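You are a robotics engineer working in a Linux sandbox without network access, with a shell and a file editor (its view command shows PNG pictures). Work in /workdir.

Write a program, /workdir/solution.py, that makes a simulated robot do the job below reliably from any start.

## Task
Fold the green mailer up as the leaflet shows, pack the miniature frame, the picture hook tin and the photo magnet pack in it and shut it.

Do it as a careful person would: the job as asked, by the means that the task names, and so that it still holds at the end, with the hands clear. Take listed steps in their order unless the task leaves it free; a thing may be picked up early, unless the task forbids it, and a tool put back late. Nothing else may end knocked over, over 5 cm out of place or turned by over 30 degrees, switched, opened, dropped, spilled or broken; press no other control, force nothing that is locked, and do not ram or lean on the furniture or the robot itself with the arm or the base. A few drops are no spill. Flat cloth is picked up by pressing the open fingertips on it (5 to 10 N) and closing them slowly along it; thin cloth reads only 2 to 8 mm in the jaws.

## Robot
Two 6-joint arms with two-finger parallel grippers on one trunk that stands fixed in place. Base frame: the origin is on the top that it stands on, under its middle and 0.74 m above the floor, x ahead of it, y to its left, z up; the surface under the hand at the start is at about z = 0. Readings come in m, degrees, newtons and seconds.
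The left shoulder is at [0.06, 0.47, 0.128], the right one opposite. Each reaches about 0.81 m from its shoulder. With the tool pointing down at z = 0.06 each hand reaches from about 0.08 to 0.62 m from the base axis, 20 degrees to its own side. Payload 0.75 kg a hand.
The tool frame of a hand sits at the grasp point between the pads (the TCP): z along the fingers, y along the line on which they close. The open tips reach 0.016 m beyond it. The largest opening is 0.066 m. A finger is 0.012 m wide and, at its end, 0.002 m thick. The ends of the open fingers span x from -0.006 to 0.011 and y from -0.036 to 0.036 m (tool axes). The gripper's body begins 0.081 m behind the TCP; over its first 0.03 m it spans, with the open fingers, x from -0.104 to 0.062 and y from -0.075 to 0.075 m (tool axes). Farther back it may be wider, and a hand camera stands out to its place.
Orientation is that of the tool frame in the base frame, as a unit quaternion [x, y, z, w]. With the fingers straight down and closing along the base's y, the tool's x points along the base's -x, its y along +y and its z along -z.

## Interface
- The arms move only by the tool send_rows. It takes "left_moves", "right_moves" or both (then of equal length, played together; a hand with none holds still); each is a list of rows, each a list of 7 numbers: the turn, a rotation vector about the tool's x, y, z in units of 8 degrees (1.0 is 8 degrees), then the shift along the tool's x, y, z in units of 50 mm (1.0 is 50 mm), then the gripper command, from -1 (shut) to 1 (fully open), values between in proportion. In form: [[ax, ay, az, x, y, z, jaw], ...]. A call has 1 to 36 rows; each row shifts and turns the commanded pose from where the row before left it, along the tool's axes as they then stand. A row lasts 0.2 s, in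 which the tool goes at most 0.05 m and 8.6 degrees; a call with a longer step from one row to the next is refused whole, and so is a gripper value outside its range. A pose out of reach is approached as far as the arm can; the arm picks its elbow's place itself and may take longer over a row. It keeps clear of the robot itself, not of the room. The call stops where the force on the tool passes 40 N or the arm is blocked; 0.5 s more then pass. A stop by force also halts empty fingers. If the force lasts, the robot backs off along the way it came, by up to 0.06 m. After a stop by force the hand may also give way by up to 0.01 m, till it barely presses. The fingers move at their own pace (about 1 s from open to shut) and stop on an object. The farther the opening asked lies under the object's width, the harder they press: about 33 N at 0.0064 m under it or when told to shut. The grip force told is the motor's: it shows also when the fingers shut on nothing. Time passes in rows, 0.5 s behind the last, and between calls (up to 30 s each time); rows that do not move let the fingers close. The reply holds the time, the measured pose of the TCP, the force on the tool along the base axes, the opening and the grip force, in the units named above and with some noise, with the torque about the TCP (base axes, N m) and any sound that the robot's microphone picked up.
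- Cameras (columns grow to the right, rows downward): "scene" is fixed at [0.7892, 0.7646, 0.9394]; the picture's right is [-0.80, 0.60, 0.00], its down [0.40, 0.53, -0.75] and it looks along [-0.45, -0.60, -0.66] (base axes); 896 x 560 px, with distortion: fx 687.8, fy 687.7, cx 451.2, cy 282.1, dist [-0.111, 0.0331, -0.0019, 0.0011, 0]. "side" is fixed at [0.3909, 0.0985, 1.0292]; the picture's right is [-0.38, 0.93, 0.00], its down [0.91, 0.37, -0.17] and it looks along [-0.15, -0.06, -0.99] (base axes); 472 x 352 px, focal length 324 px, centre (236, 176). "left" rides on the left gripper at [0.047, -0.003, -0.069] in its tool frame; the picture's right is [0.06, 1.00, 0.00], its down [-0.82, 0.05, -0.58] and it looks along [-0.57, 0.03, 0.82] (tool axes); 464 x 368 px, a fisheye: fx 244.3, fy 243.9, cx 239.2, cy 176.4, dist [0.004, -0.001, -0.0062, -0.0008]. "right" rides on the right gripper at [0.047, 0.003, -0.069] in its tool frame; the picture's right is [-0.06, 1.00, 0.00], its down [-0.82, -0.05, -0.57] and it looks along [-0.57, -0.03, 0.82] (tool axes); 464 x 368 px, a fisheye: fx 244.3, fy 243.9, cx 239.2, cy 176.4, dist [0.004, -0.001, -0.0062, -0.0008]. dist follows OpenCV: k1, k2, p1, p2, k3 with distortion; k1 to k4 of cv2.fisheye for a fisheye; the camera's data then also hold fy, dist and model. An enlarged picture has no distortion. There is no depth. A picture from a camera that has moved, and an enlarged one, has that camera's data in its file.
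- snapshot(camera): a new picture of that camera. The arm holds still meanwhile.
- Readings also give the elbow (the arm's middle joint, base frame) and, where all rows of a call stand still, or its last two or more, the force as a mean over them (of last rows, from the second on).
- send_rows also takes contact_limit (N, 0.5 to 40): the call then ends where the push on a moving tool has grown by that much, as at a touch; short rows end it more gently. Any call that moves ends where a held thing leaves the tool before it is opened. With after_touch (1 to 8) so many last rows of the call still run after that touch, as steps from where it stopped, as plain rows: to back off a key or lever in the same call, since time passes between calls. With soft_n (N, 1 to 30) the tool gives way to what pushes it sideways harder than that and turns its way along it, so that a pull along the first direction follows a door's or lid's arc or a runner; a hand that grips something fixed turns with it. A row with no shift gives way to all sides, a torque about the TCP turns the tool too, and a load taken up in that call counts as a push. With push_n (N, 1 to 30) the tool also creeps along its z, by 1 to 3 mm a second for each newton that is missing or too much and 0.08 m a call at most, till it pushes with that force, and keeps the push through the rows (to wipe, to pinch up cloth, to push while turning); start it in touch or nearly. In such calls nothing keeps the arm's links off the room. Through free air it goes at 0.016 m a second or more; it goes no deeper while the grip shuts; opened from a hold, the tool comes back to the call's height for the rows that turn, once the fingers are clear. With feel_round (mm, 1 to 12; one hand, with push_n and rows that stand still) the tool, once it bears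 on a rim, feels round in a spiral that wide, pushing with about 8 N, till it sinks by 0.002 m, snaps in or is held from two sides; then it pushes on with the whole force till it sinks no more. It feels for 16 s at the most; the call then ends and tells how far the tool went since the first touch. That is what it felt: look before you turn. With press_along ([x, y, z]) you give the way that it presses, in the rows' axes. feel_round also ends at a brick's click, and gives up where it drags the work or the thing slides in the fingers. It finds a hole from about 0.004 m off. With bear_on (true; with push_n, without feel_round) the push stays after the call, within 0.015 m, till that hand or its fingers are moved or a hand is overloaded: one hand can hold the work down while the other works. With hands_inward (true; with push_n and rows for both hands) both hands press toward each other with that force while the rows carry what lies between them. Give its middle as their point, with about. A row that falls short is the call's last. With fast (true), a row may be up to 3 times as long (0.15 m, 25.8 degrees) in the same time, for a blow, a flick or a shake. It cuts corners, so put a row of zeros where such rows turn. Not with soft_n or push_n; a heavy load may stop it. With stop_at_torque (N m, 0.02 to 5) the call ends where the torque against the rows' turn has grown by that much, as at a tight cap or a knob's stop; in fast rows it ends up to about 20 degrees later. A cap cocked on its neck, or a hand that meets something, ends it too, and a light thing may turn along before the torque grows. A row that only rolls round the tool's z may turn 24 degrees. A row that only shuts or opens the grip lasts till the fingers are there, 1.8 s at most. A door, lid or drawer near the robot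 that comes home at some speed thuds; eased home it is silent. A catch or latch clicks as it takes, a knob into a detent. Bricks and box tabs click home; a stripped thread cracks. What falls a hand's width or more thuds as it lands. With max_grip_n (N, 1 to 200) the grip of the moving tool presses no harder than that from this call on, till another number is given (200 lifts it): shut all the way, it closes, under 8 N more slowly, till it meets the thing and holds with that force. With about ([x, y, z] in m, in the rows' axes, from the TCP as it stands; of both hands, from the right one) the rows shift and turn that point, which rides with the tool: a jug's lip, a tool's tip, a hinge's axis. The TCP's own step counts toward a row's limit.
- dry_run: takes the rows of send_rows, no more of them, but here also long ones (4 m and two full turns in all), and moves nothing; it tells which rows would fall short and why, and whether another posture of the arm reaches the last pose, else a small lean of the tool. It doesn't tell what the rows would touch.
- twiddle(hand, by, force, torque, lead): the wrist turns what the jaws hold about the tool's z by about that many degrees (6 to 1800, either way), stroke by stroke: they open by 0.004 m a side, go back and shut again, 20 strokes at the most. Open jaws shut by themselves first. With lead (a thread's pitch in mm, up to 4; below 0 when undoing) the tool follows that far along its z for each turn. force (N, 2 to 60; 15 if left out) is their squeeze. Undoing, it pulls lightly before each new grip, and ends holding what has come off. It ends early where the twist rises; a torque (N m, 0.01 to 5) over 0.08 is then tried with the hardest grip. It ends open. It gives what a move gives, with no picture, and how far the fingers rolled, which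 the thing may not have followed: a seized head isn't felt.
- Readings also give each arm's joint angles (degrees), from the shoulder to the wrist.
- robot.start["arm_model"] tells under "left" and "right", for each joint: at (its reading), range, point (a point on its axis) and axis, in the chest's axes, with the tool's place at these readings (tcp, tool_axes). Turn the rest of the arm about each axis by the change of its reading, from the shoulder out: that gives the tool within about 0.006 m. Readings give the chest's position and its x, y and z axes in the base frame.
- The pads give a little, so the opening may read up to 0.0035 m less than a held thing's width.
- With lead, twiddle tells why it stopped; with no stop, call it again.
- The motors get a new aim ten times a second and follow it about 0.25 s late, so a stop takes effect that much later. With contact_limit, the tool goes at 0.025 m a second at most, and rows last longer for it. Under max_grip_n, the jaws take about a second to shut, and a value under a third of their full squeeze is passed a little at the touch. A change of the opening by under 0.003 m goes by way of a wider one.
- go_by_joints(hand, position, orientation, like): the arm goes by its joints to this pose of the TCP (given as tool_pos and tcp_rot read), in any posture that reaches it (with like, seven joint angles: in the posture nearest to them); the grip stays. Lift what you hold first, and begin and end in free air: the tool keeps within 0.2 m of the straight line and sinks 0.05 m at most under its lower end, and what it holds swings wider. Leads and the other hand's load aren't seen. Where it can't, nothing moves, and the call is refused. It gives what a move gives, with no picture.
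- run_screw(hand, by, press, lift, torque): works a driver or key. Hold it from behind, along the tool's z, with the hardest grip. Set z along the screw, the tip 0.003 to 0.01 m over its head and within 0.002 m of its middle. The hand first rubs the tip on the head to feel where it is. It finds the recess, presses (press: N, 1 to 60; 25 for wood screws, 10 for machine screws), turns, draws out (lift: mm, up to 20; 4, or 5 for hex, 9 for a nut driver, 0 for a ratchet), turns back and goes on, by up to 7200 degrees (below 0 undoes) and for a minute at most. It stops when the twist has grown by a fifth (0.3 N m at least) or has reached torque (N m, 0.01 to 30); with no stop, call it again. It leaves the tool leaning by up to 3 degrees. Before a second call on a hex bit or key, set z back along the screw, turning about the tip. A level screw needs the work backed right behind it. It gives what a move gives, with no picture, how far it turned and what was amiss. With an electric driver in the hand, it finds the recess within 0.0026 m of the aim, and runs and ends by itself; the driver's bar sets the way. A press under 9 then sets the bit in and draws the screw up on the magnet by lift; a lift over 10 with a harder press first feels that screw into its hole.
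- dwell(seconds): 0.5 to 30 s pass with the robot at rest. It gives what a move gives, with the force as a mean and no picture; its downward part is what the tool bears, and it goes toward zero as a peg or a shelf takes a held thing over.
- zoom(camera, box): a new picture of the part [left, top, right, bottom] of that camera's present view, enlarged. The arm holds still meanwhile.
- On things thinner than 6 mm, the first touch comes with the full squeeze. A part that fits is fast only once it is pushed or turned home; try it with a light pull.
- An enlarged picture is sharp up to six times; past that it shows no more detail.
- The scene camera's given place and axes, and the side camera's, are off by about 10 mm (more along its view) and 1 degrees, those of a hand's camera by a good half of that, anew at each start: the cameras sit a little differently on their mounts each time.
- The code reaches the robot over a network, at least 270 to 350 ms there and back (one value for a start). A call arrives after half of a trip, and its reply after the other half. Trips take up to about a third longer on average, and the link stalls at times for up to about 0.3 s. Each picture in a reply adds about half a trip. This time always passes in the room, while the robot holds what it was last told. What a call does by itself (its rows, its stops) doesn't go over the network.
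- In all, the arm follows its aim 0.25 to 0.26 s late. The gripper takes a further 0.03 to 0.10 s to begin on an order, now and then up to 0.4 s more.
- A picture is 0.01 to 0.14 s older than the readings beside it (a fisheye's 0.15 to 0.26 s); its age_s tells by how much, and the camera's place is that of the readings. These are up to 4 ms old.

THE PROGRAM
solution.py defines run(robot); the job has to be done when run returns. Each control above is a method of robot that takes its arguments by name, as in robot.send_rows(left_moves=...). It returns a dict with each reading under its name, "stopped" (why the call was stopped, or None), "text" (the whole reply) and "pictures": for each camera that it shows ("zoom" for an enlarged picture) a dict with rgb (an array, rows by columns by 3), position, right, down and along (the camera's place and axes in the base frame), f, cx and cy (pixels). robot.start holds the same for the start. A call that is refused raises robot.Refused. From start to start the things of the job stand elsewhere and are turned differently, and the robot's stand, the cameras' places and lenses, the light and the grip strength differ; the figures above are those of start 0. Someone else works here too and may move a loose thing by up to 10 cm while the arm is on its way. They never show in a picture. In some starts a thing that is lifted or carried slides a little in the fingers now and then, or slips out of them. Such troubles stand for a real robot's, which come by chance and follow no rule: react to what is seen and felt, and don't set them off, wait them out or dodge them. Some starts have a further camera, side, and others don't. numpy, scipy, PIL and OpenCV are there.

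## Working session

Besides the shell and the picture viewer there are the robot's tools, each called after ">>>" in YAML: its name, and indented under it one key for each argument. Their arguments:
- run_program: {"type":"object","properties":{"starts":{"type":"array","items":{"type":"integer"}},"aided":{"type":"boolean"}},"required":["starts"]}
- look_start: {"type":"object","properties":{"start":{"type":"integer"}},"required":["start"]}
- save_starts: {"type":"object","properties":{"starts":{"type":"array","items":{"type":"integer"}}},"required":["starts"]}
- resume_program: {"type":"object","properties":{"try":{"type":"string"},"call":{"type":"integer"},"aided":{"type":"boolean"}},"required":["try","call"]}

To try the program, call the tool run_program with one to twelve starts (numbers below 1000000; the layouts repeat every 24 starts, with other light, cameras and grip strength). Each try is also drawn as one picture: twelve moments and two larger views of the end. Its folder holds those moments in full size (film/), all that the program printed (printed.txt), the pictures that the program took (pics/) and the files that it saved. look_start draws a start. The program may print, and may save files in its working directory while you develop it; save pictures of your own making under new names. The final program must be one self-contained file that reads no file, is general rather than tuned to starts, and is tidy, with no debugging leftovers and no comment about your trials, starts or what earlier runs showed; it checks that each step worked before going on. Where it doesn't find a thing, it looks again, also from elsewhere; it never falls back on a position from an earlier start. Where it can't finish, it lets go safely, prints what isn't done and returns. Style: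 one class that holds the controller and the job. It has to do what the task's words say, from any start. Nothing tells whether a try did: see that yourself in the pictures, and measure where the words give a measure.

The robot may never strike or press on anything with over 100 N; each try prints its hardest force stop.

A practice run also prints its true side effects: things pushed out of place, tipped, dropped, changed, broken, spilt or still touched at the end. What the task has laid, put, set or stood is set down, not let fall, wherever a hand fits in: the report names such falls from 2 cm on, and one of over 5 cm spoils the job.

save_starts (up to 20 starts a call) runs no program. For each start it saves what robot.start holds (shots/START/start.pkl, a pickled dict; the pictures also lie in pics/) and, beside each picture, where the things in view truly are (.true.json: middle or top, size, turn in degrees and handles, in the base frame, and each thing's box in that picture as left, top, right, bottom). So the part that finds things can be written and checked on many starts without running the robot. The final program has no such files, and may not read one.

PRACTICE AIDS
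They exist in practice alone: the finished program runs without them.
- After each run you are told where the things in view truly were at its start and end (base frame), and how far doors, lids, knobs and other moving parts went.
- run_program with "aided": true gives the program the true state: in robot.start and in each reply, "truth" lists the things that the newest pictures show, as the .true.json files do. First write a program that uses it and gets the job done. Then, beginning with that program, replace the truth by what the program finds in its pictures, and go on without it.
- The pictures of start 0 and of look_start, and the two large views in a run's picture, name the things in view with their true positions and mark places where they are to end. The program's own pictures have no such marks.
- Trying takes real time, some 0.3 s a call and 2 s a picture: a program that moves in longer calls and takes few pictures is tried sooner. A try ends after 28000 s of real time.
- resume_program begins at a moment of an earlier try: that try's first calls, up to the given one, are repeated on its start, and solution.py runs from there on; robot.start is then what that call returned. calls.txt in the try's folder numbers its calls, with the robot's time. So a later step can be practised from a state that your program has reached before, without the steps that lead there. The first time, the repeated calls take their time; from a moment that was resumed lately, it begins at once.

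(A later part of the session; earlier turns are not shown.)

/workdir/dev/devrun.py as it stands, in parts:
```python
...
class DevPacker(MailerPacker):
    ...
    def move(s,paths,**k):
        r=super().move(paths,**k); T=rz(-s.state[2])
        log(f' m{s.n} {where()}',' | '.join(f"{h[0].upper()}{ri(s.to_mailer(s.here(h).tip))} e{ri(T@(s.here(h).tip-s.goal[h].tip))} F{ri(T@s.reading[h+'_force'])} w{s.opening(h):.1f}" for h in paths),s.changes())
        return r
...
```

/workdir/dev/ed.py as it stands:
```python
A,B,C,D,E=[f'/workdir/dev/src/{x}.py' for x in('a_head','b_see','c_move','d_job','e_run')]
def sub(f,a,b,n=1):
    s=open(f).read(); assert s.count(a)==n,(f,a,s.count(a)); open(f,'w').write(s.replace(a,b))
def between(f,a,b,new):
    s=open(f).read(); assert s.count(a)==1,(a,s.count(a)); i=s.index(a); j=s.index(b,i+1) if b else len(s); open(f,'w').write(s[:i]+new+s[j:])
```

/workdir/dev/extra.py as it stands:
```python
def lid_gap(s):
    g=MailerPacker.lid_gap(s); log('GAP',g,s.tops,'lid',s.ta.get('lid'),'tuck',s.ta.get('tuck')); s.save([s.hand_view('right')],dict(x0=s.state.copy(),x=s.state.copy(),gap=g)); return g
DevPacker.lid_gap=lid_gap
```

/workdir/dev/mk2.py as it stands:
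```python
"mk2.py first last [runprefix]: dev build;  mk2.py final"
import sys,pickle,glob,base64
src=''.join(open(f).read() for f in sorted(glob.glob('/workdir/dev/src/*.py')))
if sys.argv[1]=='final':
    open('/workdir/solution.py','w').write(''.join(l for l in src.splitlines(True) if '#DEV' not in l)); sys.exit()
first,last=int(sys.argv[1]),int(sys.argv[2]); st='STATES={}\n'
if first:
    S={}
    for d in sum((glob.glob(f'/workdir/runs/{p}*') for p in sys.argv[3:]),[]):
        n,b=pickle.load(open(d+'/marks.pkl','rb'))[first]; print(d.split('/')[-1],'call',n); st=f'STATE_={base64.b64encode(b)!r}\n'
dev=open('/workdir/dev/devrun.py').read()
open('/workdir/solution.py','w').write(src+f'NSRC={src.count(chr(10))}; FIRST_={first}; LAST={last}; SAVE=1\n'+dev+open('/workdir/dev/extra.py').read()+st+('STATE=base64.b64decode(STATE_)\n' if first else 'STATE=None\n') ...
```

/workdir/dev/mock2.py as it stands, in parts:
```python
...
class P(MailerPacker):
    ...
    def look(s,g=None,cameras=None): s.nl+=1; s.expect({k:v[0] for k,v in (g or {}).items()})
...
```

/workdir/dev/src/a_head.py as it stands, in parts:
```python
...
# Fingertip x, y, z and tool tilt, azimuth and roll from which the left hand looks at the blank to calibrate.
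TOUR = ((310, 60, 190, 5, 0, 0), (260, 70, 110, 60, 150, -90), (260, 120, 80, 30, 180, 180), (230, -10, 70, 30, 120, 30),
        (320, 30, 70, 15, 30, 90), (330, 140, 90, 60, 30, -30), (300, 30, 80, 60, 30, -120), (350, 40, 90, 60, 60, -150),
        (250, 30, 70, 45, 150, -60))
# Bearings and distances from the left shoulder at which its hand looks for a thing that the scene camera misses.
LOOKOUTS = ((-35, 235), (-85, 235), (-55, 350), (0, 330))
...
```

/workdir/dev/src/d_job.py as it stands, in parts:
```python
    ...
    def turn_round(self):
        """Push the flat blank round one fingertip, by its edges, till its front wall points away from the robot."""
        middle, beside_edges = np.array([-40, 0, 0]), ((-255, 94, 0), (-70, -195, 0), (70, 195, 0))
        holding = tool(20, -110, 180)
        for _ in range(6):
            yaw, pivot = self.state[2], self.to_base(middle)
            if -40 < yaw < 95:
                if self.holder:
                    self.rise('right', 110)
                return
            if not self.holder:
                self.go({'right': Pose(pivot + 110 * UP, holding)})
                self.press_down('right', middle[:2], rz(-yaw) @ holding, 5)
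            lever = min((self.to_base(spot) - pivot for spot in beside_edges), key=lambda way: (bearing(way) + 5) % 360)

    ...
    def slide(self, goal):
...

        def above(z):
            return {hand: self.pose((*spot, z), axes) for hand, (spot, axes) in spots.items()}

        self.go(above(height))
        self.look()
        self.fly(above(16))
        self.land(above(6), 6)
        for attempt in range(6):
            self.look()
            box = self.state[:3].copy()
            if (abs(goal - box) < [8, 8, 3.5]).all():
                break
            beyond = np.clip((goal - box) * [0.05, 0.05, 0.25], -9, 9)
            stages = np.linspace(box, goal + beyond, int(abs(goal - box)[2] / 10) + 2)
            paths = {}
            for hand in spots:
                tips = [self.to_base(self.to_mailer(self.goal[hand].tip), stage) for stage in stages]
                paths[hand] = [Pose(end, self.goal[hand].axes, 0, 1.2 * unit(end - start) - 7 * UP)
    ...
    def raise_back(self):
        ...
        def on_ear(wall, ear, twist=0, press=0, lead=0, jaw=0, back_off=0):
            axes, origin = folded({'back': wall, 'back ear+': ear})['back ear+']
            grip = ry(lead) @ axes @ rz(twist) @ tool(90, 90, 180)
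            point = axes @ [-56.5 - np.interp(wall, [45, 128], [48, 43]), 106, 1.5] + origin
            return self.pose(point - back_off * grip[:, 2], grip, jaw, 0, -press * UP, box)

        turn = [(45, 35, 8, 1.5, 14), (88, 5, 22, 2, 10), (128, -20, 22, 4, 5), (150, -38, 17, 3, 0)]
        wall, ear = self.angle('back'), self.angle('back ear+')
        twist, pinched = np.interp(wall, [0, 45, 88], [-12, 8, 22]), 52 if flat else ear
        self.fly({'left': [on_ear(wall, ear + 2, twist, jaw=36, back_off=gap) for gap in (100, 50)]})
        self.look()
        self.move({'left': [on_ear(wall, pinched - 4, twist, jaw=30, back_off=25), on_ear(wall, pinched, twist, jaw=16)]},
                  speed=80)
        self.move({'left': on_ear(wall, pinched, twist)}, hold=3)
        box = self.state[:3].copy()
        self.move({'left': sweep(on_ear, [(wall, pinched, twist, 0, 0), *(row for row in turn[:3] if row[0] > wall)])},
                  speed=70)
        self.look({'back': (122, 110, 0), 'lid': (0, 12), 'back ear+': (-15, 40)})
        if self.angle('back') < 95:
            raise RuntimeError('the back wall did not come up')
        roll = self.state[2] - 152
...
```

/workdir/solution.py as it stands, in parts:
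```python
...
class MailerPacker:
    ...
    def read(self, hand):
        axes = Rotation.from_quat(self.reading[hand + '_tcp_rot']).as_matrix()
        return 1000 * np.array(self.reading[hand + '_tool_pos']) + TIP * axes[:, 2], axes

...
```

>>> resume_program:
  try: "076_start21"
  call: 67
  aided: true

```text
start 21: the program ran to its end; ended at 199 s after 28 calls; force stops 1, the hardest at 40 N; side effects: none; picture: runs/078_start21/film.png
truly, at the start (base frame, m): green mailer middle [0.137, 0.065, 0.002], turned -99.0 degrees; miniature frame middle [0.32, -0.49, 0.013], turned 18.0 degrees; green mailer inside top [0.141, 0.065, 0.003], turned -99.0 degrees; picture hook tin middle [0.294, -0.409, 0.013], turned 18.0 degrees; photo magnet pack middle [0.267, -0.329, 0.013], turned 18.0 degrees; gift tray middle [0.294, -0.409, 0.006], turned 18.0 degrees; green mailer left inner wall middle [0.169, 0.269, 0.002], turned to 0.0 degrees (shut 90.0, open 0.0); green mailer right inner wall middle [0.105, -0.138, 0.002], turned to 0.0 degrees (shut 90.0, open 0.0); green mailer left lid wing middle [0.333, 0.144, 0.002], turned to 0.0 degrees (shut 90.0, open 0.0); green mailer left wall top middle [0.163, 0.231, 0.002], turned to 0.0 degrees (shut 90.0, open 0.0); green mailer left back ear middle [0.244, 0.165, 0.002], turned to 0.0 degrees (shut 90.0, open 0.0); green mailer right lid wing middle [0.3, -0.07, 0.002], turned to 0.0 degrees (shut 90.0, open 0.0); green mailer right wall top middle [0.111, -0.1, 0.002], turned to 0.0 degrees (shut 90.0, open 0.0); green mailer right back ear middle [0.208, -0.062, 0.002], turned to 0.0 degrees (shut 90.0, open 0.0); green mailer left outer wall middle [0.157, 0.193, 0.002],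 turned to -0.0 degrees (shut 90.0, open 0.0)
truly, at the end (base frame, m): green mailer middle [0.194, 0.071, 0.002], turned 93.0 degrees; miniature frame middle [0.32, -0.49, 0.013], turned 18.0 degrees; green mailer inside top [0.19, 0.071, 0.003], turned 93.0 degrees; picture hook tin middle [0.294, -0.409, 0.013], turned 18.0 degrees; photo magnet pack middle [0.267, -0.329, 0.013], turned 18.0 degrees; green mailer left inner wall middle [0.206, -0.134, 0.002], turned to 0.0 degrees (shut 90.0, open 0.0); green mailer back wall middle [0.102, 0.066, 0.002], turned to 0.0 degrees (shut 90.0, open 0.0); green mailer left wall top middle [0.204, -0.096, 0.002], turned to -0.0 degrees (shut 90.0, open 0.0); green mailer left front ear middle [0.291, -0.038, 0.002], turned to 0.1 degrees (shut 90.0, open 0.0); green mailer left outer wall middle [0.202, -0.057, 0.002], turned to 0.2 degrees (shut 90.0, open 0.0); green mailer front wall middle [0.286, 0.077, 0.002], turned to 0.1 degrees (shut 90.0, open 0.0); green mailer left back ear middle [0.111, -0.049, 0.002], turned to 0.1 degrees (shut 90.0, open 0.0); green mailer right outer wall middle [0.187, 0.2, 0.002], turned to 0.0 degrees (shut 90.0, open 0.0); green mailer right back ear middle [0.097, 0.181, 0.002], turned to 0.1 degrees (shut 90.0, open 0.0); green mailer lid middle [0.012, 0.061, 0.002], turned to -0.0 degrees (shut 90.0, open 0.0); green mailer right front ear middle [0.278, 0.192, 0.002], turned to 0.1 degrees (shut 90.0, open 0.0)
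truly, parts that move: green mailer left inner wall turns from 90 (shut) to 0 (open) degrees: 0 at the start, 0 to 0 on the way, 0 at the end; green mailer right inner wall turns from 90 (shut) to 0 (open) degrees: 0 at the start, 0 to 0.1 on the way, 0.1 at the end; green mailer left lid wing turns from 90 (shut) to 0 (open) degrees: 0 at the start, 0 to 0.1 on the way, 0.1 at the end; green mailer left wall top turns from 90 (shut) to 0 (open) degrees: 0 at the start, -0.1 to 0 on the way, -0 at the end; green mailer left back ear turns from 90 (shut) to 0 (open) degrees: 0 at the start, 0 to 0.1 on the way, 0.1 at the end; green mailer right lid wing turns from 90 (shut) to 0 (open) degrees: 0 at the start, 0 to 0 on the way, 0 at the end; green mailer right wall top turns from 90 (shut) to 0 (open) degrees: 0 at the start, -0.1 to 0 on the way, -0.1 at the end; green mailer right back ear turns from 90 (shut) to 0 (open) degrees: 0 at the start, 0 to 0.1 on the way, 0.1 at the end
```

```bash
cd /workdir; cut -c1-170 $(ls -d runs/078*)/log.txt | head -60
```

```text
== 1 creasing the front wall
 m68 turn_round:1023 R[-46,6,103] e[-6,6,-7] F[2,6,-1] w0.0 
 m69 press_down:942 R[-42,1,51] e[-2,1,1] F[-1,-2,4] w0.0 
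 m70 press_down:943 R[-41,0,15] e[-1,0,1] F[-1,-2,4] w0.0 
 m71 press_down:944 R[-38,3,5] e[2,3,0] F[2,4,19] w0.0 
 m72 turn_round:1032 L[-70,-200,104] e[0,-5,-6] F[2,-7,-1] w0.0 box[137,-64,-171]
 m73 turn_round:1033 L[-73,-195,14] e[-3,0,0] F[-1,2,3] w0.0 
 m74 turn_round:1034 L[-71,-197,3] e[-1,-2,1] F[1,-6,21] w0.0 
  STOP turn_round:1036 stopped in row 12 (right hand): the force on the tool passed its limit at 40 N (the readings are from after th
 m75 turn_round:1036 L[-27,-196,4] e[0,0,0] F[0,3,1] w0.0 box[139,-71,-161]
 m76 rise:949 L[-26,-198,107] e[2,-2,-3] F[-1,0,-5] w0.0 
L78 turn_round:1041 sl 222/9/175 err [-0.3 -0.8 -0.1] slack [0.5]  
 m79 turn_round:1032 L[-253,94,113] e[2,0,3] F[5,-14,-3] w0.0 
 m80 turn_round:1033 L[-255,97,16] e[0,3,2] F[1,3,3] w0.0 
 m81 turn_round:1034 L[-256,93,8] e[-1,-1,6] F[1,-3,17] w0.0 
 m83 turn_round:1036 L[15,-227,4] e[-10,-1,-4] F[-11,-10,17] w1.1 box[186,-90,-41]
 m84 rise:949 L[16,-228,105] e[0,-1,-5] F[0,0,-5] w0.0 
L86 turn_round:1041 sl 234/6/108 err [-1.7  1.9 -0.3] slack [0.8]  
 m87 turn_round:1032 L[69,196,115] e[-1,1,5] F[-10,2,0] w0.0 
 m88 turn_round:1033 L[74,194,16] e[4,-1,2] F[2,-1,3] w0.0 
 m89 turn_round:1034 L[70,196,6] e[0,1,4] F[-4,0,17] w0.0 
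 m90 turn_round:1036 L[-82,222,4] e[4,3,-3] F[14,-2,6] w0.0 box[195,-71,-4]
 m91 rise:949 L[-83,223,109] e[-1,0,-1] F[0,0,-4] w0.0 box[195,-70,-3]
L93 turn_round:1041 sl 347/16/253 err [-1.3 -1.1 -0.5] slack [0.6]  
 m94 rise:949 R[-20,10,106] e[-1,-1,-4] F[-1,1,-5] w0.0 box[194,-71,-3]
FAILED KeyError('turned') ['<lambda>:1848', 'fold_in:1813']
```

```bash
cd /workdir; python3 dev/mk2.py final && awk 'length>120{print FILENAME": "FNR": "length}' solution.py; wc -l solution.py; python3 - <<'E'
import ast,re
src=open('/workdir/solution.py').read()
t=ast.parse(src)
names=set()
for n in ast.walk(t):
    if isinstance(n,ast.FunctionDef): names.add(n.name)
for n in t.body:
    if isinstance(n,ast.Assign):
        for x in ast.walk(n.targets[0]):
            if isinstance(x,ast.Name): names.add(x.id)
print([n for n in names if len(re.findall(r'\b'+n+r'\b',src))<2])
# unused locals/args
for f in ast.walk(t):
    if isinstance(f,ast.FunctionDef):
        st={x.id for x in ast.walk(f) if isinstance(x,ast.Name) and isinstance(x.ctx,ast.Store)}|{a.arg for a in f.args.args}
        ld={x.id for x in ast.walk(f) if isinstance(x,ast.Name) and isinstance(x.ctx,ast.Load)}
        u=st-ld-{'_','self'}
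        if u: print(f.name,u)
E
ls runs | tail -40 | tr '\n' ' '
```

```text
solution.py: 41: 121
solution.py: 42: 121
solution.py: 1226: 122
1868 solution.py
['__init__']
slide {'attempt'}
071_start10 071_start14 071_start16 071_start2 071_start20 071_start4 072_start1 072_start11 072_start14 072_start20 072_start6 072_start8 073_start16 074_start0 074_start12 074_start13 074_start14 074_start15 074_start17 074_start18 074_start19 074_start3 074_start5 074_start7 074_start9 075_start13 076_start1 076_start10 076_start11 076_start13 076_start16 076_start2 076_start20 076_start21 076_start22 076_start4 076_start6 076_start8 077_start21 078_start21 
```

```bash
cd /workdir && cat > /tmp/e4.py <<'E'
exec(open('/workdir/dev/ed.py').read())
between(A,"TOUR = (","# Bearings and distances","""TOUR = ((310, 60, 190, 5, 0, 0), (260, 70, 110, 60, 150, -90), (260, 120, 80, 30, 180, 180),
        (230, -10, 70, 30, 120, 30), (320, 30, 70, 15, 30, 90), (330, 140, 90, 60, 30, -30),
        (300, 30, 80, 60, 30, -120), (350, 40, 90, 60, 60, -150), (250, 30, 70, 45, 150, -60))
""")
sub(D,"""        self.move({'left': [on_ear(wall, pinched - 4, twist, jaw=30, back_off=25), on_ear(wall, pinched, twist, jaw=16)]},
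                  speed=80)""","""        self.move({'left': [on_ear(wall, pinched - 4, twist, jaw=30, back_off=25),
                            on_ear(wall, pinched, twist, jaw=16)]}, speed=80)""")
sub(D,"""        for attempt in range(6):
            self.look()
            box""","""        for _ in range(6):
            self.look()
            box""")
E
python3 /tmp/e4.py; grep -l "not in the fingers" runs/07*/log.txt; grep -h TROUBLE runs/07[2-6]*/log.txt | cut -c1-90 | sort | uniq -c | sort -rn | head -30; python3 dev/mock2.py 2>&1 | grep "FAIL\|locate\|visit"; python3 dev/mk2.py 0 13
```

```text
runs/071_start10/log.txt
runs/072_start8/log.txt
     14 TROUBLE RuntimeError('the box was pushed out of place') ['<lambda>:1731', 'fold_ears:1283'
      7 TROUBLE RuntimeError('the lid did not stay shut') ['shut:1608']
      6 TROUBLE RuntimeError('the right arm cannot reach a pose') ['<lambda>:1812', 'fold_ears:135
      5 TROUBLE RuntimeError('the box was pushed out of place') ['<lambda>:1654', 'fold_ears:1273'
      3 TROUBLE RuntimeError('the left arm cannot reach a pose') ['<lambda>:1658', 'pack:1442', 'm
      3 TROUBLE RuntimeError('the inner wall of a side did not go down') ['<lambda>:1655', 'roll_s
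      3 TROUBLE RuntimeError('the fingers did not get round the miniature frame') ['<lambda>:1735'
      2 TROUBLE RuntimeError('the picture hook tin was not found') ['<lambda>:1735', 'pack:1454', 
      2 TROUBLE RuntimeError('the miniature frame was not found') ['<lambda>:1814', 'pack:1525', '
      2 TROUBLE RuntimeError('the mailer was lost from sight') ['look:630']
      2 TROUBLE RuntimeError('the mailer was lost from sight') ['look:595']
      2 TROUBLE RuntimeError('the left arm cannot reach a pose') ['<lambda>:1814', 'pack:1525', 'l
      1 TROUBLE RuntimeError('the tabs of a side did not click home') ['<lambda>:1734', 'roll_side
      1 TROUBLE RuntimeError('the tabs of a side did not click home') ['<lambda>:1655', 'roll_side
      1 TROUBLE RuntimeError('the photo magnet pack is not in the fingers') ['<lambda>:1658', 'pac
      1 TROUBLE RuntimeError('the photo magnet pack is no longer under the hand') ['<lambda>:1814'
      1 TROUBLE RuntimeError('the mailer was lost from sight') ['shut:1677', 'look:595']
      1 TROUBLE RuntimeError('the mailer was lost from sight') ['<lambda>:1807', 'fold_in:1772', '
      1 TROUBLE RuntimeError('the mailer did not slide into place') ['<lambda>:1807', 'fold_in:177
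      1 TROUBLE RuntimeError('the front ear- crease did not stay folded') ['<lambda>:1812', 'fold_
      1 TROUBLE RuntimeError('the flap of the lid slipped from under the finger') ['shut:1745', 'l
      1 TROUBLE RuntimeError('the fingers did not get round the photo magnet pack') ['<lambda>:173
      1 TROUBLE RuntimeError('provoked') ['<lambda>:1655', 'roll_side:1331']
```

>>> run_program:
  starts: [45,46,26,47,27,29,31,33,38,41,42,43]
  aided: true

```text
start 45: the program ran to its end; ended at 1346 s after 763 calls; force stops 2, the hardest at 40 N; side effects: none; picture: runs/079_start45/film.png
truly, at the start (base frame, m): green mailer middle [0.137, 0.066, 0.002], turned -99.0 degrees; miniature frame middle [0.321, -0.49, 0.013], turned 18.0 degrees; green mailer inside top [0.141, 0.065, 0.003], turned -99.0 degrees; picture hook tin middle [0.294, -0.409, 0.013], turned 18.0 degrees; photo magnet pack middle [0.267, -0.329, 0.013], turned 18.0 degrees; gift tray middle [0.294, -0.409, 0.006], turned 18.0 degrees; green mailer left inner wall middle [0.169, 0.269, 0.002], turned to 0.0 degrees (shut 90.0, open 0.0); green mailer left lid wing middle [0.333, 0.144, 0.002], turned to 0.0 degrees (shut 90.0, open 0.0); green mailer left wall top middle [0.163, 0.231, 0.002], turned to 0.0 degrees (shut 90.0, open 0.0); green mailer left back ear middle [0.244, 0.165, 0.002], turned to 0.0 degrees (shut 90.0, open 0.0); green mailer right inner wall middle [0.105, -0.138, 0.002], turned to 0.0 degrees (shut 90.0, open 0.0); green mailer left outer wall middle [0.157, 0.193, 0.002], turned to -0.0 degrees (shut 90.0, open 0.0); green mailer right lid wing middle [0.3, -0.07, 0.002], turned to 0.0 degrees (shut 90.0, open 0.0); green mailer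 right wall top middle [0.111, -0.1, 0.002], turned to 0.0 degrees (shut 90.0, open 0.0); green mailer right back ear middle [0.208, -0.062, 0.002], turned to 0.0 degrees (shut 90.0, open 0.0)
truly, at the end (base frame, m): green mailer middle [0.278, -0.014, 0.002], turned 106.0 degrees; miniature frame middle [0.269, -0.017, 0.011], turned 16.0 degrees; green mailer inside top [0.274, -0.015, 0.003], turned 106.0 degrees; picture hook tin middle [0.267, -0.015, 0.027], turned 20.0 degrees; photo magnet pack middle [0.267, -0.015, 0.043], turned 16.0 degrees; gift tray middle [0.294, -0.409, 0.006], turned 18.0 degrees; green mailer left wall top middle [0.303, -0.101, 0.073], turned to 82.7 degrees (shut 90.0, open 0.0); green mailer left lid wing middle [0.305, -0.091, 0.082], turned to 91.1 degrees (shut 90.0, open 0.0); green mailer left back ear middle [0.274, -0.109, 0.035], turned to 89.5 degrees (shut 90.0, open 0.0); green mailer left outer wall middle [0.304, -0.104, 0.037], turned to 89.7 degrees (shut 90.0, open 0.0); green mailer left inner wall middle [0.302, -0.097, 0.038], turned to 96.7 degrees (shut 90.0, open 0.0); green mailer left front ear middle [0.333, -0.092, 0.035], turned to 89.5 degrees (shut 90.0, open 0.0); green mailer right wall top middle [0.253, 0.072, 0.073], turned to 82.9 degrees (shut 90.0, open 0.0); green mailer right lid wing middle [0.26, 0.065, 0.082], turned to 91.4 degrees (shut 90.0, open 0.0); green mailer right outer wall middle [0.252, 0.076, 0.037], turned to 89.7 degrees (shut 90.0, open 0.0); green mailer right inner wall middle [0.254, 0.069, 0.038], turned to 96.5 degrees (shut 90.0, open 0.0)
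truly, parts that move: green mailer left inner wall turns from 90 (shut) to 0 (open) degrees: 0 at the start, -0.1 to 109.7 on the way, 96.7 at the end; green mailer left lid wing turns from 90 (shut) to 0 (open) degrees: 0 at the start, -17.3 to 172 on the way, 91.1 at the end; green mailer left wall top turns from 90 (shut) to 0 (open) degrees: 0 at the start, 0 to 98.1 on the way, 82.7 at the end; green mailer left back ear turns from 90 (shut) to 0 (open) degrees: 0 at the start, -58.4 to 172 on the way, 89.5 at the end; green mailer right inner wall turns from 90 (shut) to 0 (open) degrees: 0 at the start, 0 to 109.7 on the way, 96.5 at the end; green mailer left outer wall turns from 90 (shut) to 0 (open) degrees: -0 at the start, -0.1 to 90.4 on the way, 89.7 at the end; green mailer right lid wing turns from 90 (shut) to 0 (open) degrees: 0 at the start, -1.5 to 172 on the way, 91.4 at the end; green mailer right wall top turns from 90 (shut) to 0 (open) degrees: 0 at the start, -0.4 to 98.1 on the way, 82.9 at the end

start 46: the program ran to its end; ended at 953 s after 529 calls; force stops 2, the hardest at 40 N; side effects: none; picture: runs/079_start46/film.png
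truly, at the start (base frame, m): green mailer middle [0.276, 0.005, 0.002], turned 106.0 degrees; miniature frame middle [0.029, 0.307, 0.013], turned -84.0 degrees; green mailer inside top [0.272, 0.004, 0.003], turned 106.0 degrees; picture hook tin middle [0.113, 0.315, 0.013], turned -84.0 degrees; photo magnet pack middle [0.198, 0.324, 0.013], turned -84.0 degrees; green mailer left inner wall middle [0.332, -0.194, 0.002], turned to 0.0 degrees (shut 90.0, open 0.0); green mailer right inner wall middle [0.22, 0.203, 0.002], turned to 0.0 degrees (shut 90.0, open 0.0); gift tray middle [0.113, 0.315, 0.006], turned -84.0 degrees; green mailer right wall top middle [0.23, 0.166, 0.002], turned to 0.0 degrees (shut 90.0, open 0.0); green mailer right front ear middle [0.332, 0.14, 0.002], turned to -0.0 degrees (shut 90.0, open 0.0); green mailer left wall top middle [0.322, -0.157, 0.002], turned to 0.0 degrees (shut 90.0, open 0.0); green mailer right outer wall middle [0.241, 0.129, 0.002], turned to -0.0 degrees (shut 90.0, open 0.0); green mailer left outer wall middle [0.311, -0.119, 0.002], turned to -0.0 degrees (shut 90.0, open 0.0); green mailer left back ear middle [0.22, -0.131, 0.002], turned to 0.0 degrees (shut 90.0, open 0.0); green mailer left front ear middle [0.395, -0.081, 0.002], turned to -0.0 degrees (shut 90.0, open 0.0)
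truly, at the end (base frame, m): green mailer middle [0.276, 0.017, 0.002], turned 93.0 degrees; miniature frame middle [0.269, 0.013, 0.011], turned 3.0 degrees; green mailer inside top [0.272, 0.017, 0.003], turned 93.0 degrees; picture hook tin middle [0.27, 0.014, 0.027], turned -10.0 degrees; photo magnet pack middle [0.269, 0.013, 0.043], turned 3.0 degrees; gift tray middle [0.113, 0.315, 0.006], turned -84.0 degrees; green mailer right wall top middle [0.271, 0.107, 0.073], turned to 84.8 degrees (shut 90.0, open 0.0); green mailer right outer wall middle [0.27, 0.11, 0.037], turned to 89.6 degrees (shut 90.0, open 0.0); green mailer right front ear middle [0.306, 0.109, 0.038], turned to 89.9 degrees (shut 90.0, open 0.0); green mailer right inner wall middle [0.271, 0.103, 0.038], turned to 94.6 degrees (shut 90.0, open 0.0); green mailer right back ear middle [0.24, 0.105, 0.035], turned to 89.5 degrees (shut 90.0, open 0.0); green mailer right lid wing middle [0.269, 0.098, 0.044], turned to 91.5 degrees (shut 90.0, open 0.0); green mailer left wall top middle [0.281, -0.073, 0.073], turned to 82.9 degrees (shut 90.0, open 0.0); green mailer left outer wall middle [0.281, -0.077, 0.037], turned to 89.6 degrees (shut 90.0, open 0.0); green mailer left back ear middle [0.25, -0.075, 0.035], turned to 89.5 degrees (shut 90.0, open 0.0); green mailer left inner wall middle [0.28, -0.069, 0.038], turned to 96.5 degrees (shut 90.0, open 0.0)
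truly, parts that move: green mailer left inner wall turns from 90 (shut) to 0 (open) degrees: 0 at the start, 0 to 109.6 on the way, 96.5 at the end; green mailer right inner wall turns from 90 (shut) to 0 (open) degrees: 0 at the start, 0 to 108.7 on the way, 94.6 at the end; green mailer right wall top turns from 90 (shut) to 0 (open) degrees: 0 at the start, 0 to 98.6 on the way, 84.8 at the end; green mailer right front ear turns from 90 (shut) to 0 (open) degrees: -0 at the start, -26.4 to 172 on the way, 89.9 at the end; green mailer left wall top turns from 90 (shut) to 0 (open) degrees: 0 at the start, -0.4 to 98.7 on the way, 82.9 at the end; green mailer right outer wall turns from 90 (shut) to 0 (open) degrees: -0 at the start, -0 to 90.4 on the way, 89.6 at the end; green mailer left outer wall turns from 90 (shut) to 0 (open) degrees: -0 at the start, -0.1 to 90.4 on the way, 89.6 at the end; green mailer left back ear turns from 90 (shut) to 0 (open) degrees: 0 at the start, -63.2 to 172 on the way, 89.5 at the end

start 26: the program ran to its end; ended at 944 s after 548 calls; force stops 1, the hardest at 40 N; side effects: none; picture: runs/079_start26/film.png
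truly, at the start (base frame, m): green mailer middle [0.241, -0.077, 0.002], turned 94.0 degrees; miniature frame middle [0.311, 0.467, 0.013], turned -179.0 degrees; green mailer inside top [0.237, -0.077, 0.003], turned 94.0 degrees; picture hook tin middle [0.312, 0.382, 0.013], turned -179.0 degrees; photo magnet pack middle [0.313, 0.297, 0.013], turned -179.0 degrees; gift tray middle [0.312, 0.382, 0.006], turned -179.0 degrees; green mailer left inner wall middle [0.257, -0.282, 0.002], turned to 0.0 degrees (shut 90.0, open 0.0); green mailer left wall top middle [0.254, -0.244, 0.002], turned to 0.0 degrees (shut 90.0, open 0.0); green mailer left front ear middle [0.34, -0.185, 0.002], turned to -0.0 degrees (shut 90.0, open 0.0); green mailer left outer wall middle [0.251, -0.206, 0.002], turned to -0.0 degrees (shut 90.0, open 0.0); green mailer left back ear middle [0.159, -0.199, 0.002], turned to 0.0 degrees (shut 90.0, open 0.0); green mailer right inner wall middle [0.225, 0.129, 0.002], turned to 0.0 degrees (shut 90.0, open 0.0); green mailer right wall top middle [0.228, 0.09, 0.002], turned to 0.0 degrees (shut 90.0, open 0.0)
truly, at the end (base frame, m): green mailer middle [0.277, 0.023, 0.002], turned 94.0 degrees; miniature frame middle [0.269, 0.024, 0.011], turned -175.0 degrees; green mailer inside top [0.273, 0.023, 0.003], turned 94.0 degrees; picture hook tin middle [0.267, 0.023, 0.027], turned -156.0 degrees; photo magnet pack middle [0.267, 0.024, 0.043], turned -176.0 degrees; gift tray middle [0.312, 0.382, 0.006], turned -179.0 degrees; green mailer right wall top middle [0.271, 0.113, 0.073], turned to 83.4 degrees (shut 90.0, open 0.0); green mailer right outer wall middle [0.271, 0.116, 0.037], turned to 89.6 degrees (shut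 90.0, open 0.0); green mailer right front ear middle [0.304, 0.115, 0.037], turned to 89.5 degrees (shut 90.0, open 0.0); green mailer right inner wall middle [0.272, 0.109, 0.038], turned to 96.0 degrees (shut 90.0, open 0.0); green mailer right back ear middle [0.241, 0.111, 0.035], turned to 89.5 degrees (shut 90.0, open 0.0); green mailer right lid wing middle [0.27, 0.104, 0.044], turned to 91.2 degrees (shut 90.0, open 0.0); green mailer left wall top middle [0.283, -0.067, 0.073], turned to 83.6 degrees (shut 90.0, open 0.0); green mailer left outer wall middle [0.284, -0.071, 0.037], turned to 89.6 degrees (shut 90.0, open 0.0); green mailer left back ear middle [0.253, -0.069, 0.035], turned to 89.5 degrees (shut 90.0, open 0.0); green mailer left inner wall middle [0.283, -0.063, 0.038], turned to 95.8 degrees (shut 90.0, open 0.0)
truly, parts that move: green mailer left inner wall turns from 90 (shut) to 0 (open) degrees: 0 at the start, 0 to 108.9 on the way, 95.8 at the end; green mailer left wall top turns from 90 (shut) to 0 (open) degrees: 0 at the start, -0.3 to 98.7 on the way, 83.6 at the end; green mailer left front ear turns from 90 (shut) to 0 (open) degrees: -0 at the start, -26.5 to 172 on the way, 89.5 at the end; green mailer left outer wall turns from 90 (shut) to 0 (open) degrees: -0 at the start, -1.3 to 90.4 on the way, 89.6 at the end; green mailer left back ear turns from 90 (shut) to 0 (open) degrees: 0 at the start, -66.8 to 172 on the way, 89.5 at the end; green mailer right inner wall turns from 90 (shut) to 0 (open) degrees: 0 at the start, -0.1 to 107.9 on the way, 96 at the end; green mailer right wall top turns from 90 (shut) to 0 (open) degrees: 0 at the start, 0 to 98.3 on the way, 83.4 at the end; green mailer left lid wing turns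 from 90 (shut) to 0 (open) degrees: 0 at the start, -0.6 to 172 on the way, 91 at the end

start 47: the program ran to its end; ended at 930 s after 527 calls; force stops 0; side effects: none; picture: runs/079_start47/film.png
truly, at the start (base frame, m): green mailer middle [0.199, -0.087, 0.002], turned 65.0 degrees; miniature frame middle [0.236, 0.468, 0.013], turned 167.0 degrees; green mailer inside top [0.195, -0.086, 0.003], turned 65.0 degrees; picture hook tin middle [0.217, 0.385, 0.013], turned 167.0 degrees; photo magnet pack middle [0.199, 0.302, 0.013], turned 167.0 degrees; gift tray middle [0.217, 0.385, 0.006], turned 167.0 degrees; green mailer left front ear middle [0.233, -0.23, 0.002], turned to -0.0 degrees (shut 90.0, open 0.0); green mailer right inner wall middle [0.284, 0.1, 0.002], turned to 0.0 degrees (shut 90.0, open 0.0); green mailer right wall top middle [0.268, 0.065, 0.002], turned to 0.0 degrees (shut 90.0, open 0.0); green mailer left inner wall middle [0.113, -0.275, 0.002], turned to 0.0 degrees (shut 90.0, open 0.0); green mailer left wall top middle [0.129, -0.24, 0.002], turned to 0.0 degrees (shut 90.0, open 0.0); green mailer front wall middle [0.282, -0.125, 0.002], turned to 0.0 degrees (shut 90.0, open 0.0); green mailer left outer wall middle [0.145, -0.205, 0.002], turned to -0.0 degrees (shut 90.0, open 0.0); green mailer right back ear middle [0.164, 0.055, 0.002], turned to 0.0 degrees (shut 90.0, open 0.0); green mailer right outer wall middle [0.252, 0.03, 0.002], turned to -0.0 degrees (shut 90.0, open 0.0); green mailer right lid wing middle [0.078, 0.087, 0.002], turned to 0.0 degrees (shut 90.0, open 0.0)
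truly, at the end (base frame, m): green mailer middle [0.277, 0.019, 0.002], turned 92.0 degrees; miniature frame middle [0.27, 0.019, 0.011], turned -177.0 degrees; green mailer inside top [0.273, 0.019, 0.003], turned 92.0 degrees; picture hook tin middle [0.271, 0.018, 0.027], turned -162.0 degrees; photo magnet pack middle [0.27, 0.02, 0.043], turned -179.0 degrees; gift tray middle [0.217, 0.385, 0.006], turned 167.0 degrees; green mailer right wall top middle [0.274, 0.109, 0.073], turned to 83.6 degrees (shut 90.0, open 0.0); green mailer right outer wall middle [0.274, 0.113, 0.037], turned to 89.6 degrees (shut 90.0, open 0.0); green mailer right front ear middle [0.306, 0.111, 0.037], turned to 89.5 degrees (shut 90.0, open 0.0); green mailer right inner wall middle [0.274, 0.106, 0.038], turned to 95.8 degrees (shut 90.0, open 0.0); green mailer right back ear middle [0.243, 0.108, 0.035], turned to 89.5 degrees (shut 90.0, open 0.0); green mailer right lid wing middle [0.272, 0.101, 0.044], turned to 91.5 degrees (shut 90.0, open 0.0); green mailer left wall top middle [0.281, -0.071, 0.073], turned to 83.7 degrees (shut 90.0, open 0.0); green mailer left outer wall middle [0.281, -0.074, 0.037], turned to 89.6 degrees (shut 90.0, open 0.0); green mailer left back ear middle [0.25, -0.072, 0.035], turned to 89.5 degrees (shut 90.0, open 0.0); green mailer left inner wall middle [0.28, -0.067, 0.038], turned to 95.7 degrees (shut 90.0, open 0.0)
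truly, parts that move: green mailer left front ear turns from 90 (shut) to 0 (open) degrees: -0 at the start, -26.9 to 172 on the way, 89.5 at the end; green mailer right inner wall turns from 90 (shut) to 0 (open) degrees: 0 at the start, 0 to 109.5 on the way, 95.8 at the end; green mailer right wall top turns from 90 (shut) to 0 (open) degrees: 0 at the start, 0 to 98 on the way, 83.6 at the end; green mailer left inner wall turns from 90 (shut) to 0 (open) degrees: 0 at the start, 0 to 109.5 on the way, 95.7 at the end; green mailer left wall top turns from 90 (shut) to 0 (open) degrees: 0 at the start, -0.3 to 99.2 on the way, 83.7 at the end; green mailer front wall turns from 90 (shut) to 0 (open) degrees: 0 at the start, 0 to 148.1 on the way, 88 at the end; green mailer left outer wall turns from 90 (shut) to 0 (open) degrees: -0 at the start, -1.3 to 90.4 on the way, 89.6 at the end; green mailer right back ear turns from 90 (shut) to 0 (open) degrees: 0 at the start, -60.6 to 172 on the way, 89.5 at the end

start 27: the program ran to its end; ended at 927 s after 532 calls; force stops 0; side effects: none; picture: runs/079_start27/film.png
truly, at the start (base frame, m): green mailer middle [0.262, -0.066, 0.002], turned 80.0 degrees; miniature frame middle [0.368, 0.297, 0.013], turned 75.0 degrees; green mailer inside top [0.258, -0.066, 0.003], turned 80.0 degrees; picture hook tin middle [0.286, 0.32, 0.013], turned 75.0 degrees; photo magnet pack middle [0.204, 0.342, 0.013], turned 75.0 degrees; green mailer right outer wall middle [0.285, 0.061, 0.002], turned to -0.0 degrees (shut 90.0, open 0.0); green mailer right wall top middle [0.291, 0.099, 0.002], turned to 0.0 degrees (shut 90.0, open 0.0); green mailer right front ear middle [0.371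, 0.031, 0.002], turned to -0.0 degrees (shut 90.0, open 0.0); green mailer right back ear middle [0.193, 0.063, 0.002], turned to 0.0 degrees (shut 90.0, open 0.0); green mailer right inner wall middle [0.298, 0.137, 0.002], turned to 0.0 degrees (shut 90.0, open 0.0); green mailer front wall middle [0.353, -0.082, 0.002], turned to 0.0 degrees (shut 90.0, open 0.0); green mailer back wall middle [0.172, -0.051, 0.002], turned to -0.0 degrees (shut 90.0, open 0.0); green mailer right lid wing middle [0.102, 0.072, 0.002], turned to 0.0 degrees (shut 90.0, open 0.0); green mailer lid middle [0.083, -0.035, 0.002], turned to -0.0 degrees (shut 90.0, open 0.0); green mailer left outer wall middle [0.24, -0.193, 0.002], turned to -0.0 degrees (shut 90.0, open 0.0); green mailer left front ear middle [0.332, -0.195, 0.002], turned to -0.0 degrees (shut 90.0, open 0.0)
truly, at the end (base frame, m): green mailer middle [0.268, 0.011, 0.002], turned 90.0 degrees; miniature frame middle [0.258, 0.01, 0.011], turned 180.0 degrees; picture hook tin middle [0.261, 0.01, 0.027], turned 108.0 degrees; photo magnet pack middle [0.262, 0.01, 0.043], turned 180.0 degrees; gift tray middle [0.286, 0.32, 0.006], turned 75.0 degrees; green mailer right wall top middle [0.267, 0.101, 0.073], turned to 84.1 degrees (shut 90.0, open 0.0); green mailer right outer wall middle [0.267, 0.104, 0.037], turned to 89.6 degrees (shut 90.0, open 0.0); green mailer right front ear middle [0.299, 0.101, 0.036], turned to 89.5 degrees (shut 90.0, open 0.0); green mailer right back ear middle [0.236, 0.1, 0.035], turned to 89.5 degrees (shut 90.0, open 0.0); green mailer right inner wall middle [0.267, 0.097, 0.038], turned to 95.3 degrees (shut 90.0, open 0.0); green mailer right lid wing middle [0.265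, 0.092, 0.044], turned to 91.3 degrees (shut 90.0, open 0.0); green mailer left wall top middle [0.268, -0.08, 0.073], turned to 82.3 degrees (shut 90.0, open 0.0); green mailer left outer wall middle [0.268, -0.083, 0.037], turned to 89.7 degrees (shut 90.0, open 0.0); green mailer left back ear middle [0.237, -0.08, 0.035], turned to 89.5 degrees (shut 90.0, open 0.0); green mailer left inner wall middle [0.268, -0.076, 0.038], turned to 97.0 degrees (shut 90.0, open 0.0); green mailer left front ear middle [0.3, -0.079, 0.036], turned to 89.5 degrees (shut 90.0, open 0.0)
truly, parts that move: green mailer right outer wall turns from 90 (shut) to 0 (open) degrees: -0 at the start, -0 to 90.4 on the way, 89.6 at the end; green mailer right wall top turns from 90 (shut) to 0 (open) degrees: 0 at the start, 0 to 98.1 on the way, 84.1 at the end; green mailer right front ear turns from 90 (shut) to 0 (open) degrees: -0 at the start, -24.8 to 172 on the way, 89.5 at the end; green mailer right back ear turns from 90 (shut) to 0 (open) degrees: 0 at the start, -58.9 to 172 on the way, 89.5 at the end; green mailer right inner wall turns from 90 (shut) to 0 (open) degrees: 0 at the start, 0 to 108.9 on the way, 95.3 at the end; green mailer front wall turns from 90 (shut) to 0 (open) degrees: 0 at the start, 0 to 147.4 on the way, 89.2 at the end; green mailer back wall turns from 90 (shut) to 0 (open) degrees: -0 at the start, -0 to 157.7 on the way, 91.1 at the end; green mailer right lid wing turns from 90 (shut) to 0 (open) degrees: 0 at the start, -20.2 to 172 on the way, 91.3 at the end

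start 29: the program ran to its end; ended at 955 s after 531 calls; force stops 0; side effects: none; picture: runs/079_start29/film.png
truly, at the start (base frame, m): green mailer middle [0.156, -0.089, 0.002], turned 114.0 degrees; miniature frame middle [0.017, 0.307, 0.013], turned -94.0 degrees; green mailer inside top [0.152, -0.091, 0.003], turned 114.0 degrees; picture hook tin middle [0.102, 0.301, 0.013], turned -94.0 degrees; photo magnet pack middle [0.187, 0.295, 0.013], turned -94.0 degrees; green mailer left inner wall middle [0.24, -0.277, 0.002], turned to 0.0 degrees (shut 90.0, open 0.0); green mailer left wall top middle [0.225, -0.242, 0.002], turned to 0.0 degrees (shut 90.0, open 0.0); gift tray middle [0.102, 0.301, 0.006], turned -94.0 degrees; green mailer left outer wall middle [0.209, -0.207, 0.002], turned to -0.0 degrees (shut 90.0, open 0.0); green mailer left front ear middle [0.286, -0.157, 0.002], turned to -0.0 degrees (shut 90.0, open 0.0); green mailer left back ear middle [0.12, -0.231, 0.002], turned to 0.0 degrees (shut 90.0, open 0.0); green mailer right front ear middle [0.191, 0.053, 0.002], turned to -0.0 degrees (shut 90.0, open 0.0)
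truly, at the end (base frame, m): green mailer middle [0.272, 0.009, 0.002], turned 90.0 degrees; miniature frame middle [0.262, 0.005, 0.011], turned 0.0 degrees; green mailer inside top [0.268, 0.009, 0.003], turned 90.0 degrees; picture hook tin middle [0.26, 0.007, 0.027], turned -18.0 degrees; photo magnet pack middle [0.261, 0.009, 0.043], turned 6.0 degrees; gift tray middle [0.102, 0.301, 0.006], turned -94.0 degrees; green mailer right wall top middle [0.272, 0.099, 0.073], turned to 83.9 degrees (shut 90.0, open 0.0); green mailer right outer wall middle [0.272, 0.102, 0.037], turned to 89.6 degrees (shut 90.0, open 0.0); green mailer left wall top middle [0.272, -0.082, 0.073], turned to 82.6 degrees (shut 90.0, open 0.0); green mailer right back ear middle [0.241, 0.099, 0.035], turned to 89.5 degrees (shut 90.0, open 0.0); green mailer right front ear middle [0.304, 0.099, 0.036], turned to 89.5 degrees (shut 90.0, open 0.0); green mailer right inner wall middle [0.272, 0.095, 0.038], turned to 95.5 degrees (shut 90.0, open 0.0); green mailer right lid wing middle [0.27, 0.09, 0.044], turned to 91.5 degrees (shut 90.0, open 0.0); green mailer left outer wall middle [0.272, -0.085, 0.037], turned to 89.7 degrees (shut 90.0, open 0.0); green mailer left back ear middle [0.241, -0.081, 0.035], turned to 89.5 degrees (shut 90.0, open 0.0); green mailer left front ear middle [0.304, -0.082, 0.036], turned to 89.5 degrees (shut 90.0, open 0.0)
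truly, parts that move: green mailer left inner wall turns from 90 (shut) to 0 (open) degrees: 0 at the start, -0.1 to 109.9 on the way, 96.8 at the end; green mailer left wall top turns from 90 (shut) to 0 (open) degrees: 0 at the start, -0.6 to 98 on the way, 82.6 at the end; green mailer left outer wall turns from 90 (shut) to 0 (open) degrees: -0 at the start, -0.4 to 90.4 on the way, 89.7 at the end; green mailer left front ear turns from 90 (shut) to 0 (open) degrees: -0 at the start, -24.6 to 172 on the way, 89.5 at the end; green mailer left back ear turns from 90 (shut) to 0 (open) degrees: 0 at the start, -65 to 172 on the way, 89.5 at the end; green mailer right front ear turns from 90 (shut) to 0 (open) degrees: -0 at the start, -24.6 to 172 on the way, 89.5 at the end; green mailer left lid wing turns from 90 (shut) to 0 (open) degrees: 0 at the start, -0.5 to 172 on the way, 91.5 at the end; green mailer back wall turns from 90 (shut) to 0 (open) degrees: -0 at the start, -0 to 158.2 on the way, 91.1 at the end

start 31: the program ran to its end; ended at 948 s after 542 calls; force stops 0; side effects: none; picture: runs/079_start31/film.png
truly, at the start (base frame, m): green mailer middle [0.318, -0.109, 0.002], turned 83.0 degrees; miniature frame middle [0.247, 0.238, 0.013], turned 6.0 degrees; green mailer inside top [0.314, -0.108, 0.003], turned 83.0 degrees; picture hook tin middle [0.238, 0.322, 0.013], turned 6.0 degrees; photo magnet pack middle [0.229, 0.407, 0.013], turned 6.0 degrees; green mailer right outer wall middle [0.335, 0.019, 0.002], turned to -0.0 degrees (shut 90.0, open 0.0); green mailer right front ear middle [0.423, -0.007, 0.002], turned to -0.0 degrees (shut 90.0, open 0.0); green mailer front wall middle [0.409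, -0.121, 0.002], turned to 0.0 degrees (shut 90.0, open 0.0); green mailer right wall top middle [0.34, 0.057, 0.002], turned to 0.0 degrees (shut 90.0, open 0.0); green mailer right back ear middle [0.243, 0.017, 0.002], turned to 0.0 degrees (shut 90.0, open 0.0); green mailer back wall middle [0.227, -0.097, 0.002], turned to -0.0 degrees (shut 90.0, open 0.0); green mailer right inner wall middle [0.345, 0.095, 0.002], turned to 0.0 degrees (shut 90.0, open 0.0); green mailer left front ear middle [0.393, -0.235, 0.002], turned to -0.0 degrees (shut 90.0, open 0.0); green mailer left outer wall middle [0.301, -0.237, 0.002], turned to -0.0 degrees (shut 90.0, open 0.0); green mailer right lid wing middle [0.151, 0.022, 0.002], turned to 0.0 degrees (shut 90.0, open 0.0); green mailer left back ear middle [0.213, -0.211, 0.002], turned to 0.0 degrees (shut 90.0, open 0.0)
truly, at the end (base frame, m): green mailer middle [0.292, 0.011, 0.002], turned 93.0 degrees; miniature frame middle [0.285, 0.011, 0.011], turned 3.0 degrees; picture hook tin middle [0.285, 0.011, 0.027], turned 49.0 degrees; photo magnet pack middle [0.285, 0.011, 0.043], turned 3.0 degrees; gift tray middle [0.238, 0.322, 0.006], turned 6.0 degrees; green mailer right wall top middle [0.286, 0.101, 0.073], turned to 84.2 degrees (shut 90.0, open 0.0); green mailer right outer wall middle [0.286, 0.105, 0.037], turned to 89.6 degrees (shut 90.0, open 0.0); green mailer right front ear middle [0.322, 0.103, 0.038], turned to 89.9 degrees (shut 90.0, open 0.0); green mailer right inner wall middle [0.287, 0.098, 0.038], turned to 95.2 degrees (shut 90.0, open 0.0); green mailer right back ear middle [0.256, 0.1, 0.035], turned to 89.5 degrees (shut 90.0, open 0.0); green mailer right lid wing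 middle [0.285, 0.093, 0.044], turned to 91.0 degrees (shut 90.0, open 0.0); green mailer left wall top middle [0.297, -0.079, 0.073], turned to 83.6 degrees (shut 90.0, open 0.0); green mailer left outer wall middle [0.297, -0.082, 0.037], turned to 89.6 degrees (shut 90.0, open 0.0); green mailer left back ear middle [0.267, -0.08, 0.035], turned to 89.5 degrees (shut 90.0, open 0.0); green mailer left inner wall middle [0.297, -0.075, 0.038], turned to 95.8 degrees (shut 90.0, open 0.0); green mailer left lid wing middle [0.295, -0.07, 0.044], turned to 91.6 degrees (shut 90.0, open 0.0)
truly, parts that move: green mailer right outer wall turns from 90 (shut) to 0 (open) degrees: -0 at the start, -0 to 90.4 on the way, 89.6 at the end; green mailer right front ear turns from 90 (shut) to 0 (open) degrees: -0 at the start, -27.7 to 172 on the way, 89.9 at the end; green mailer front wall turns from 90 (shut) to 0 (open) degrees: 0 at the start, 0 to 148.4 on the way, 83.1 at the end; green mailer right wall top turns from 90 (shut) to 0 (open) degrees: 0 at the start, 0 to 98.1 on the way, 84.2 at the end; green mailer right back ear turns from 90 (shut) to 0 (open) degrees: 0 at the start, -61.4 to 172 on the way, 89.5 at the end; green mailer back wall turns from 90 (shut) to 0 (open) degrees: -0 at the start, -0 to 158.6 on the way, 91.1 at the end; green mailer right inner wall turns from 90 (shut) to 0 (open) degrees: 0 at the start, 0 to 109.3 on the way, 95.2 at the end; green mailer left front ear turns from 90 (shut) to 0 (open) degrees: -0 at the start, -27.7 to 172 on the way, 89.9 at the end

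start 33: the program ran to its end; ended at 968 s after 573 calls; force stops 0; side effects: none; picture: runs/079_start33/film.png
truly, at the start (base frame, m): green mailer middle [0.271, -0.109, 0.002], turned 80.0 degrees; miniature frame middle [0.214, 0.269, 0.013], turned -46.0 degrees; green mailer inside top [0.267, -0.109, 0.003], turned 80.0 degrees; picture hook tin middle [0.275, 0.328, 0.013], turned -46.0 degrees; photo magnet pack middle [0.336, 0.387, 0.013], turned -46.0 degrees; green mailer right outer wall middle [0.294, 0.018, 0.002], turned to -0.0 degrees (shut 90.0, open 0.0); green mailer right wall top middle [0.3, 0.056, 0.002], turned to 0.0 degrees (shut 90.0, open 0.0); green mailer right back ear middle [0.202, 0.02, 0.002], turned to 0.0 degrees (shut 90.0, open 0.0); green mailer right front ear middle [0.38, -0.012, 0.002], turned to -0.0 degrees (shut 90.0, open 0.0); green mailer right inner wall middle [0.307, 0.093, 0.002], turned to 0.0 degrees (shut 90.0, open 0.0); green mailer back wall middle [0.18, -0.093, 0.002], turned to -0.0 degrees (shut 90.0, open 0.0); green mailer front wall middle [0.361, -0.125, 0.002], turned to 0.0 degrees (shut 90.0, open 0.0); green mailer right lid wing middle [0.111, 0.029, 0.002], turned to 0.0 degrees (shut 90.0, open 0.0); green mailer lid middle [0.091, -0.077, 0.002], turned to -0.0 degrees (shut 90.0, open 0.0); green mailer left outer wall middle [0.248, -0.236, 0.002], turned to -0.0 degrees (shut 90.0, open 0.0); green mailer left back ear middle [0.161, -0.207, 0.002], turned to 0.0 degrees (shut 90.0, open 0.0)
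truly, at the end (base frame, m): green mailer middle [0.27, 0.017, 0.002], turned 91.0 degrees; miniature frame middle [0.261, 0.016, 0.011], turned 1.0 degrees; picture hook tin middle [0.264, 0.018, 0.027], turned -11.0 degrees; photo magnet pack middle [0.263, 0.016, 0.043], turned 1.0 degrees; gift tray middle [0.275, 0.328, 0.006], turned -46.0 degrees; green mailer right wall top middle [0.267, 0.107, 0.073], turned to 82.1 degrees (shut 90.0, open 0.0); green mailer right outer wall middle [0.267, 0.11, 0.037], turned to 89.7 degrees (shut 90.0, open 0.0); green mailer right front ear middle [0.303, 0.108, 0.038], turned to 89.9 degrees (shut 90.0, open 0.0); green mailer right inner wall middle [0.267, 0.103, 0.039], turned to 97.3 degrees (shut 90.0, open 0.0); green mailer right lid wing middle [0.266, 0.098, 0.044], turned to 91.6 degrees (shut 90.0, open 0.0); green mailer left wall top middle [0.272, -0.073, 0.073], turned to 81.4 degrees (shut 90.0, open 0.0); green mailer left outer wall middle [0.272, -0.077, 0.037], turned to 89.7 degrees (shut 90.0, open 0.0); green mailer left back ear middle [0.241, -0.074, 0.035], turned to 89.5 degrees (shut 90.0, open 0.0); green mailer left front ear middle [0.308, -0.072, 0.038], turned to 89.9 degrees (shut 90.0, open 0.0); green mailer left inner wall middle [0.272, -0.069, 0.039], turned to 98.0 degrees (shut 90.0, open 0.0); green mailer left lid wing middle [0.27, -0.065, 0.044], turned to 91.1 degrees (shut 90.0, open 0.0)
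truly, parts that move: green mailer right outer wall turns from 90 (shut) to 0 (open) degrees: -0 at the start, -0.1 to 90.4 on the way, 89.7 at the end; green mailer right wall top turns from 90 (shut) to 0 (open) degrees: 0 at the start, -0.2 to 97.9 on the way, 82.1 at the end; green mailer right back ear turns from 90 (shut) to 0 (open) degrees: 0 at the start, -59.4 to 172 on the way, 89.5 at the end; green mailer right front ear turns from 90 (shut) to 0 (open) degrees: -0 at the start, -23.3 to 172 on the way, 89.9 at the end; green mailer right inner wall turns from 90 (shut) to 0 (open) degrees: 0 at the start, -0.1 to 110.3 on the way, 97.3 at the end; green mailer back wall turns from 90 (shut) to 0 (open) degrees: -0 at the start, -0 to 157.8 on the way, 91.1 at the end; green mailer front wall turns from 90 (shut) to 0 (open) degrees: 0 at the start, 0 to 146.8 on the way, 83 at the end; green mailer right lid wing turns from 90 (shut) to 0 (open) degrees: 0 at the start, -19.1 to 172 on the way, 91.6 at the end

start 38: the program ran to its end; ended at 1005 s after 559 calls; force stops 0; side effects: none; picture: runs/079_start38/film.png
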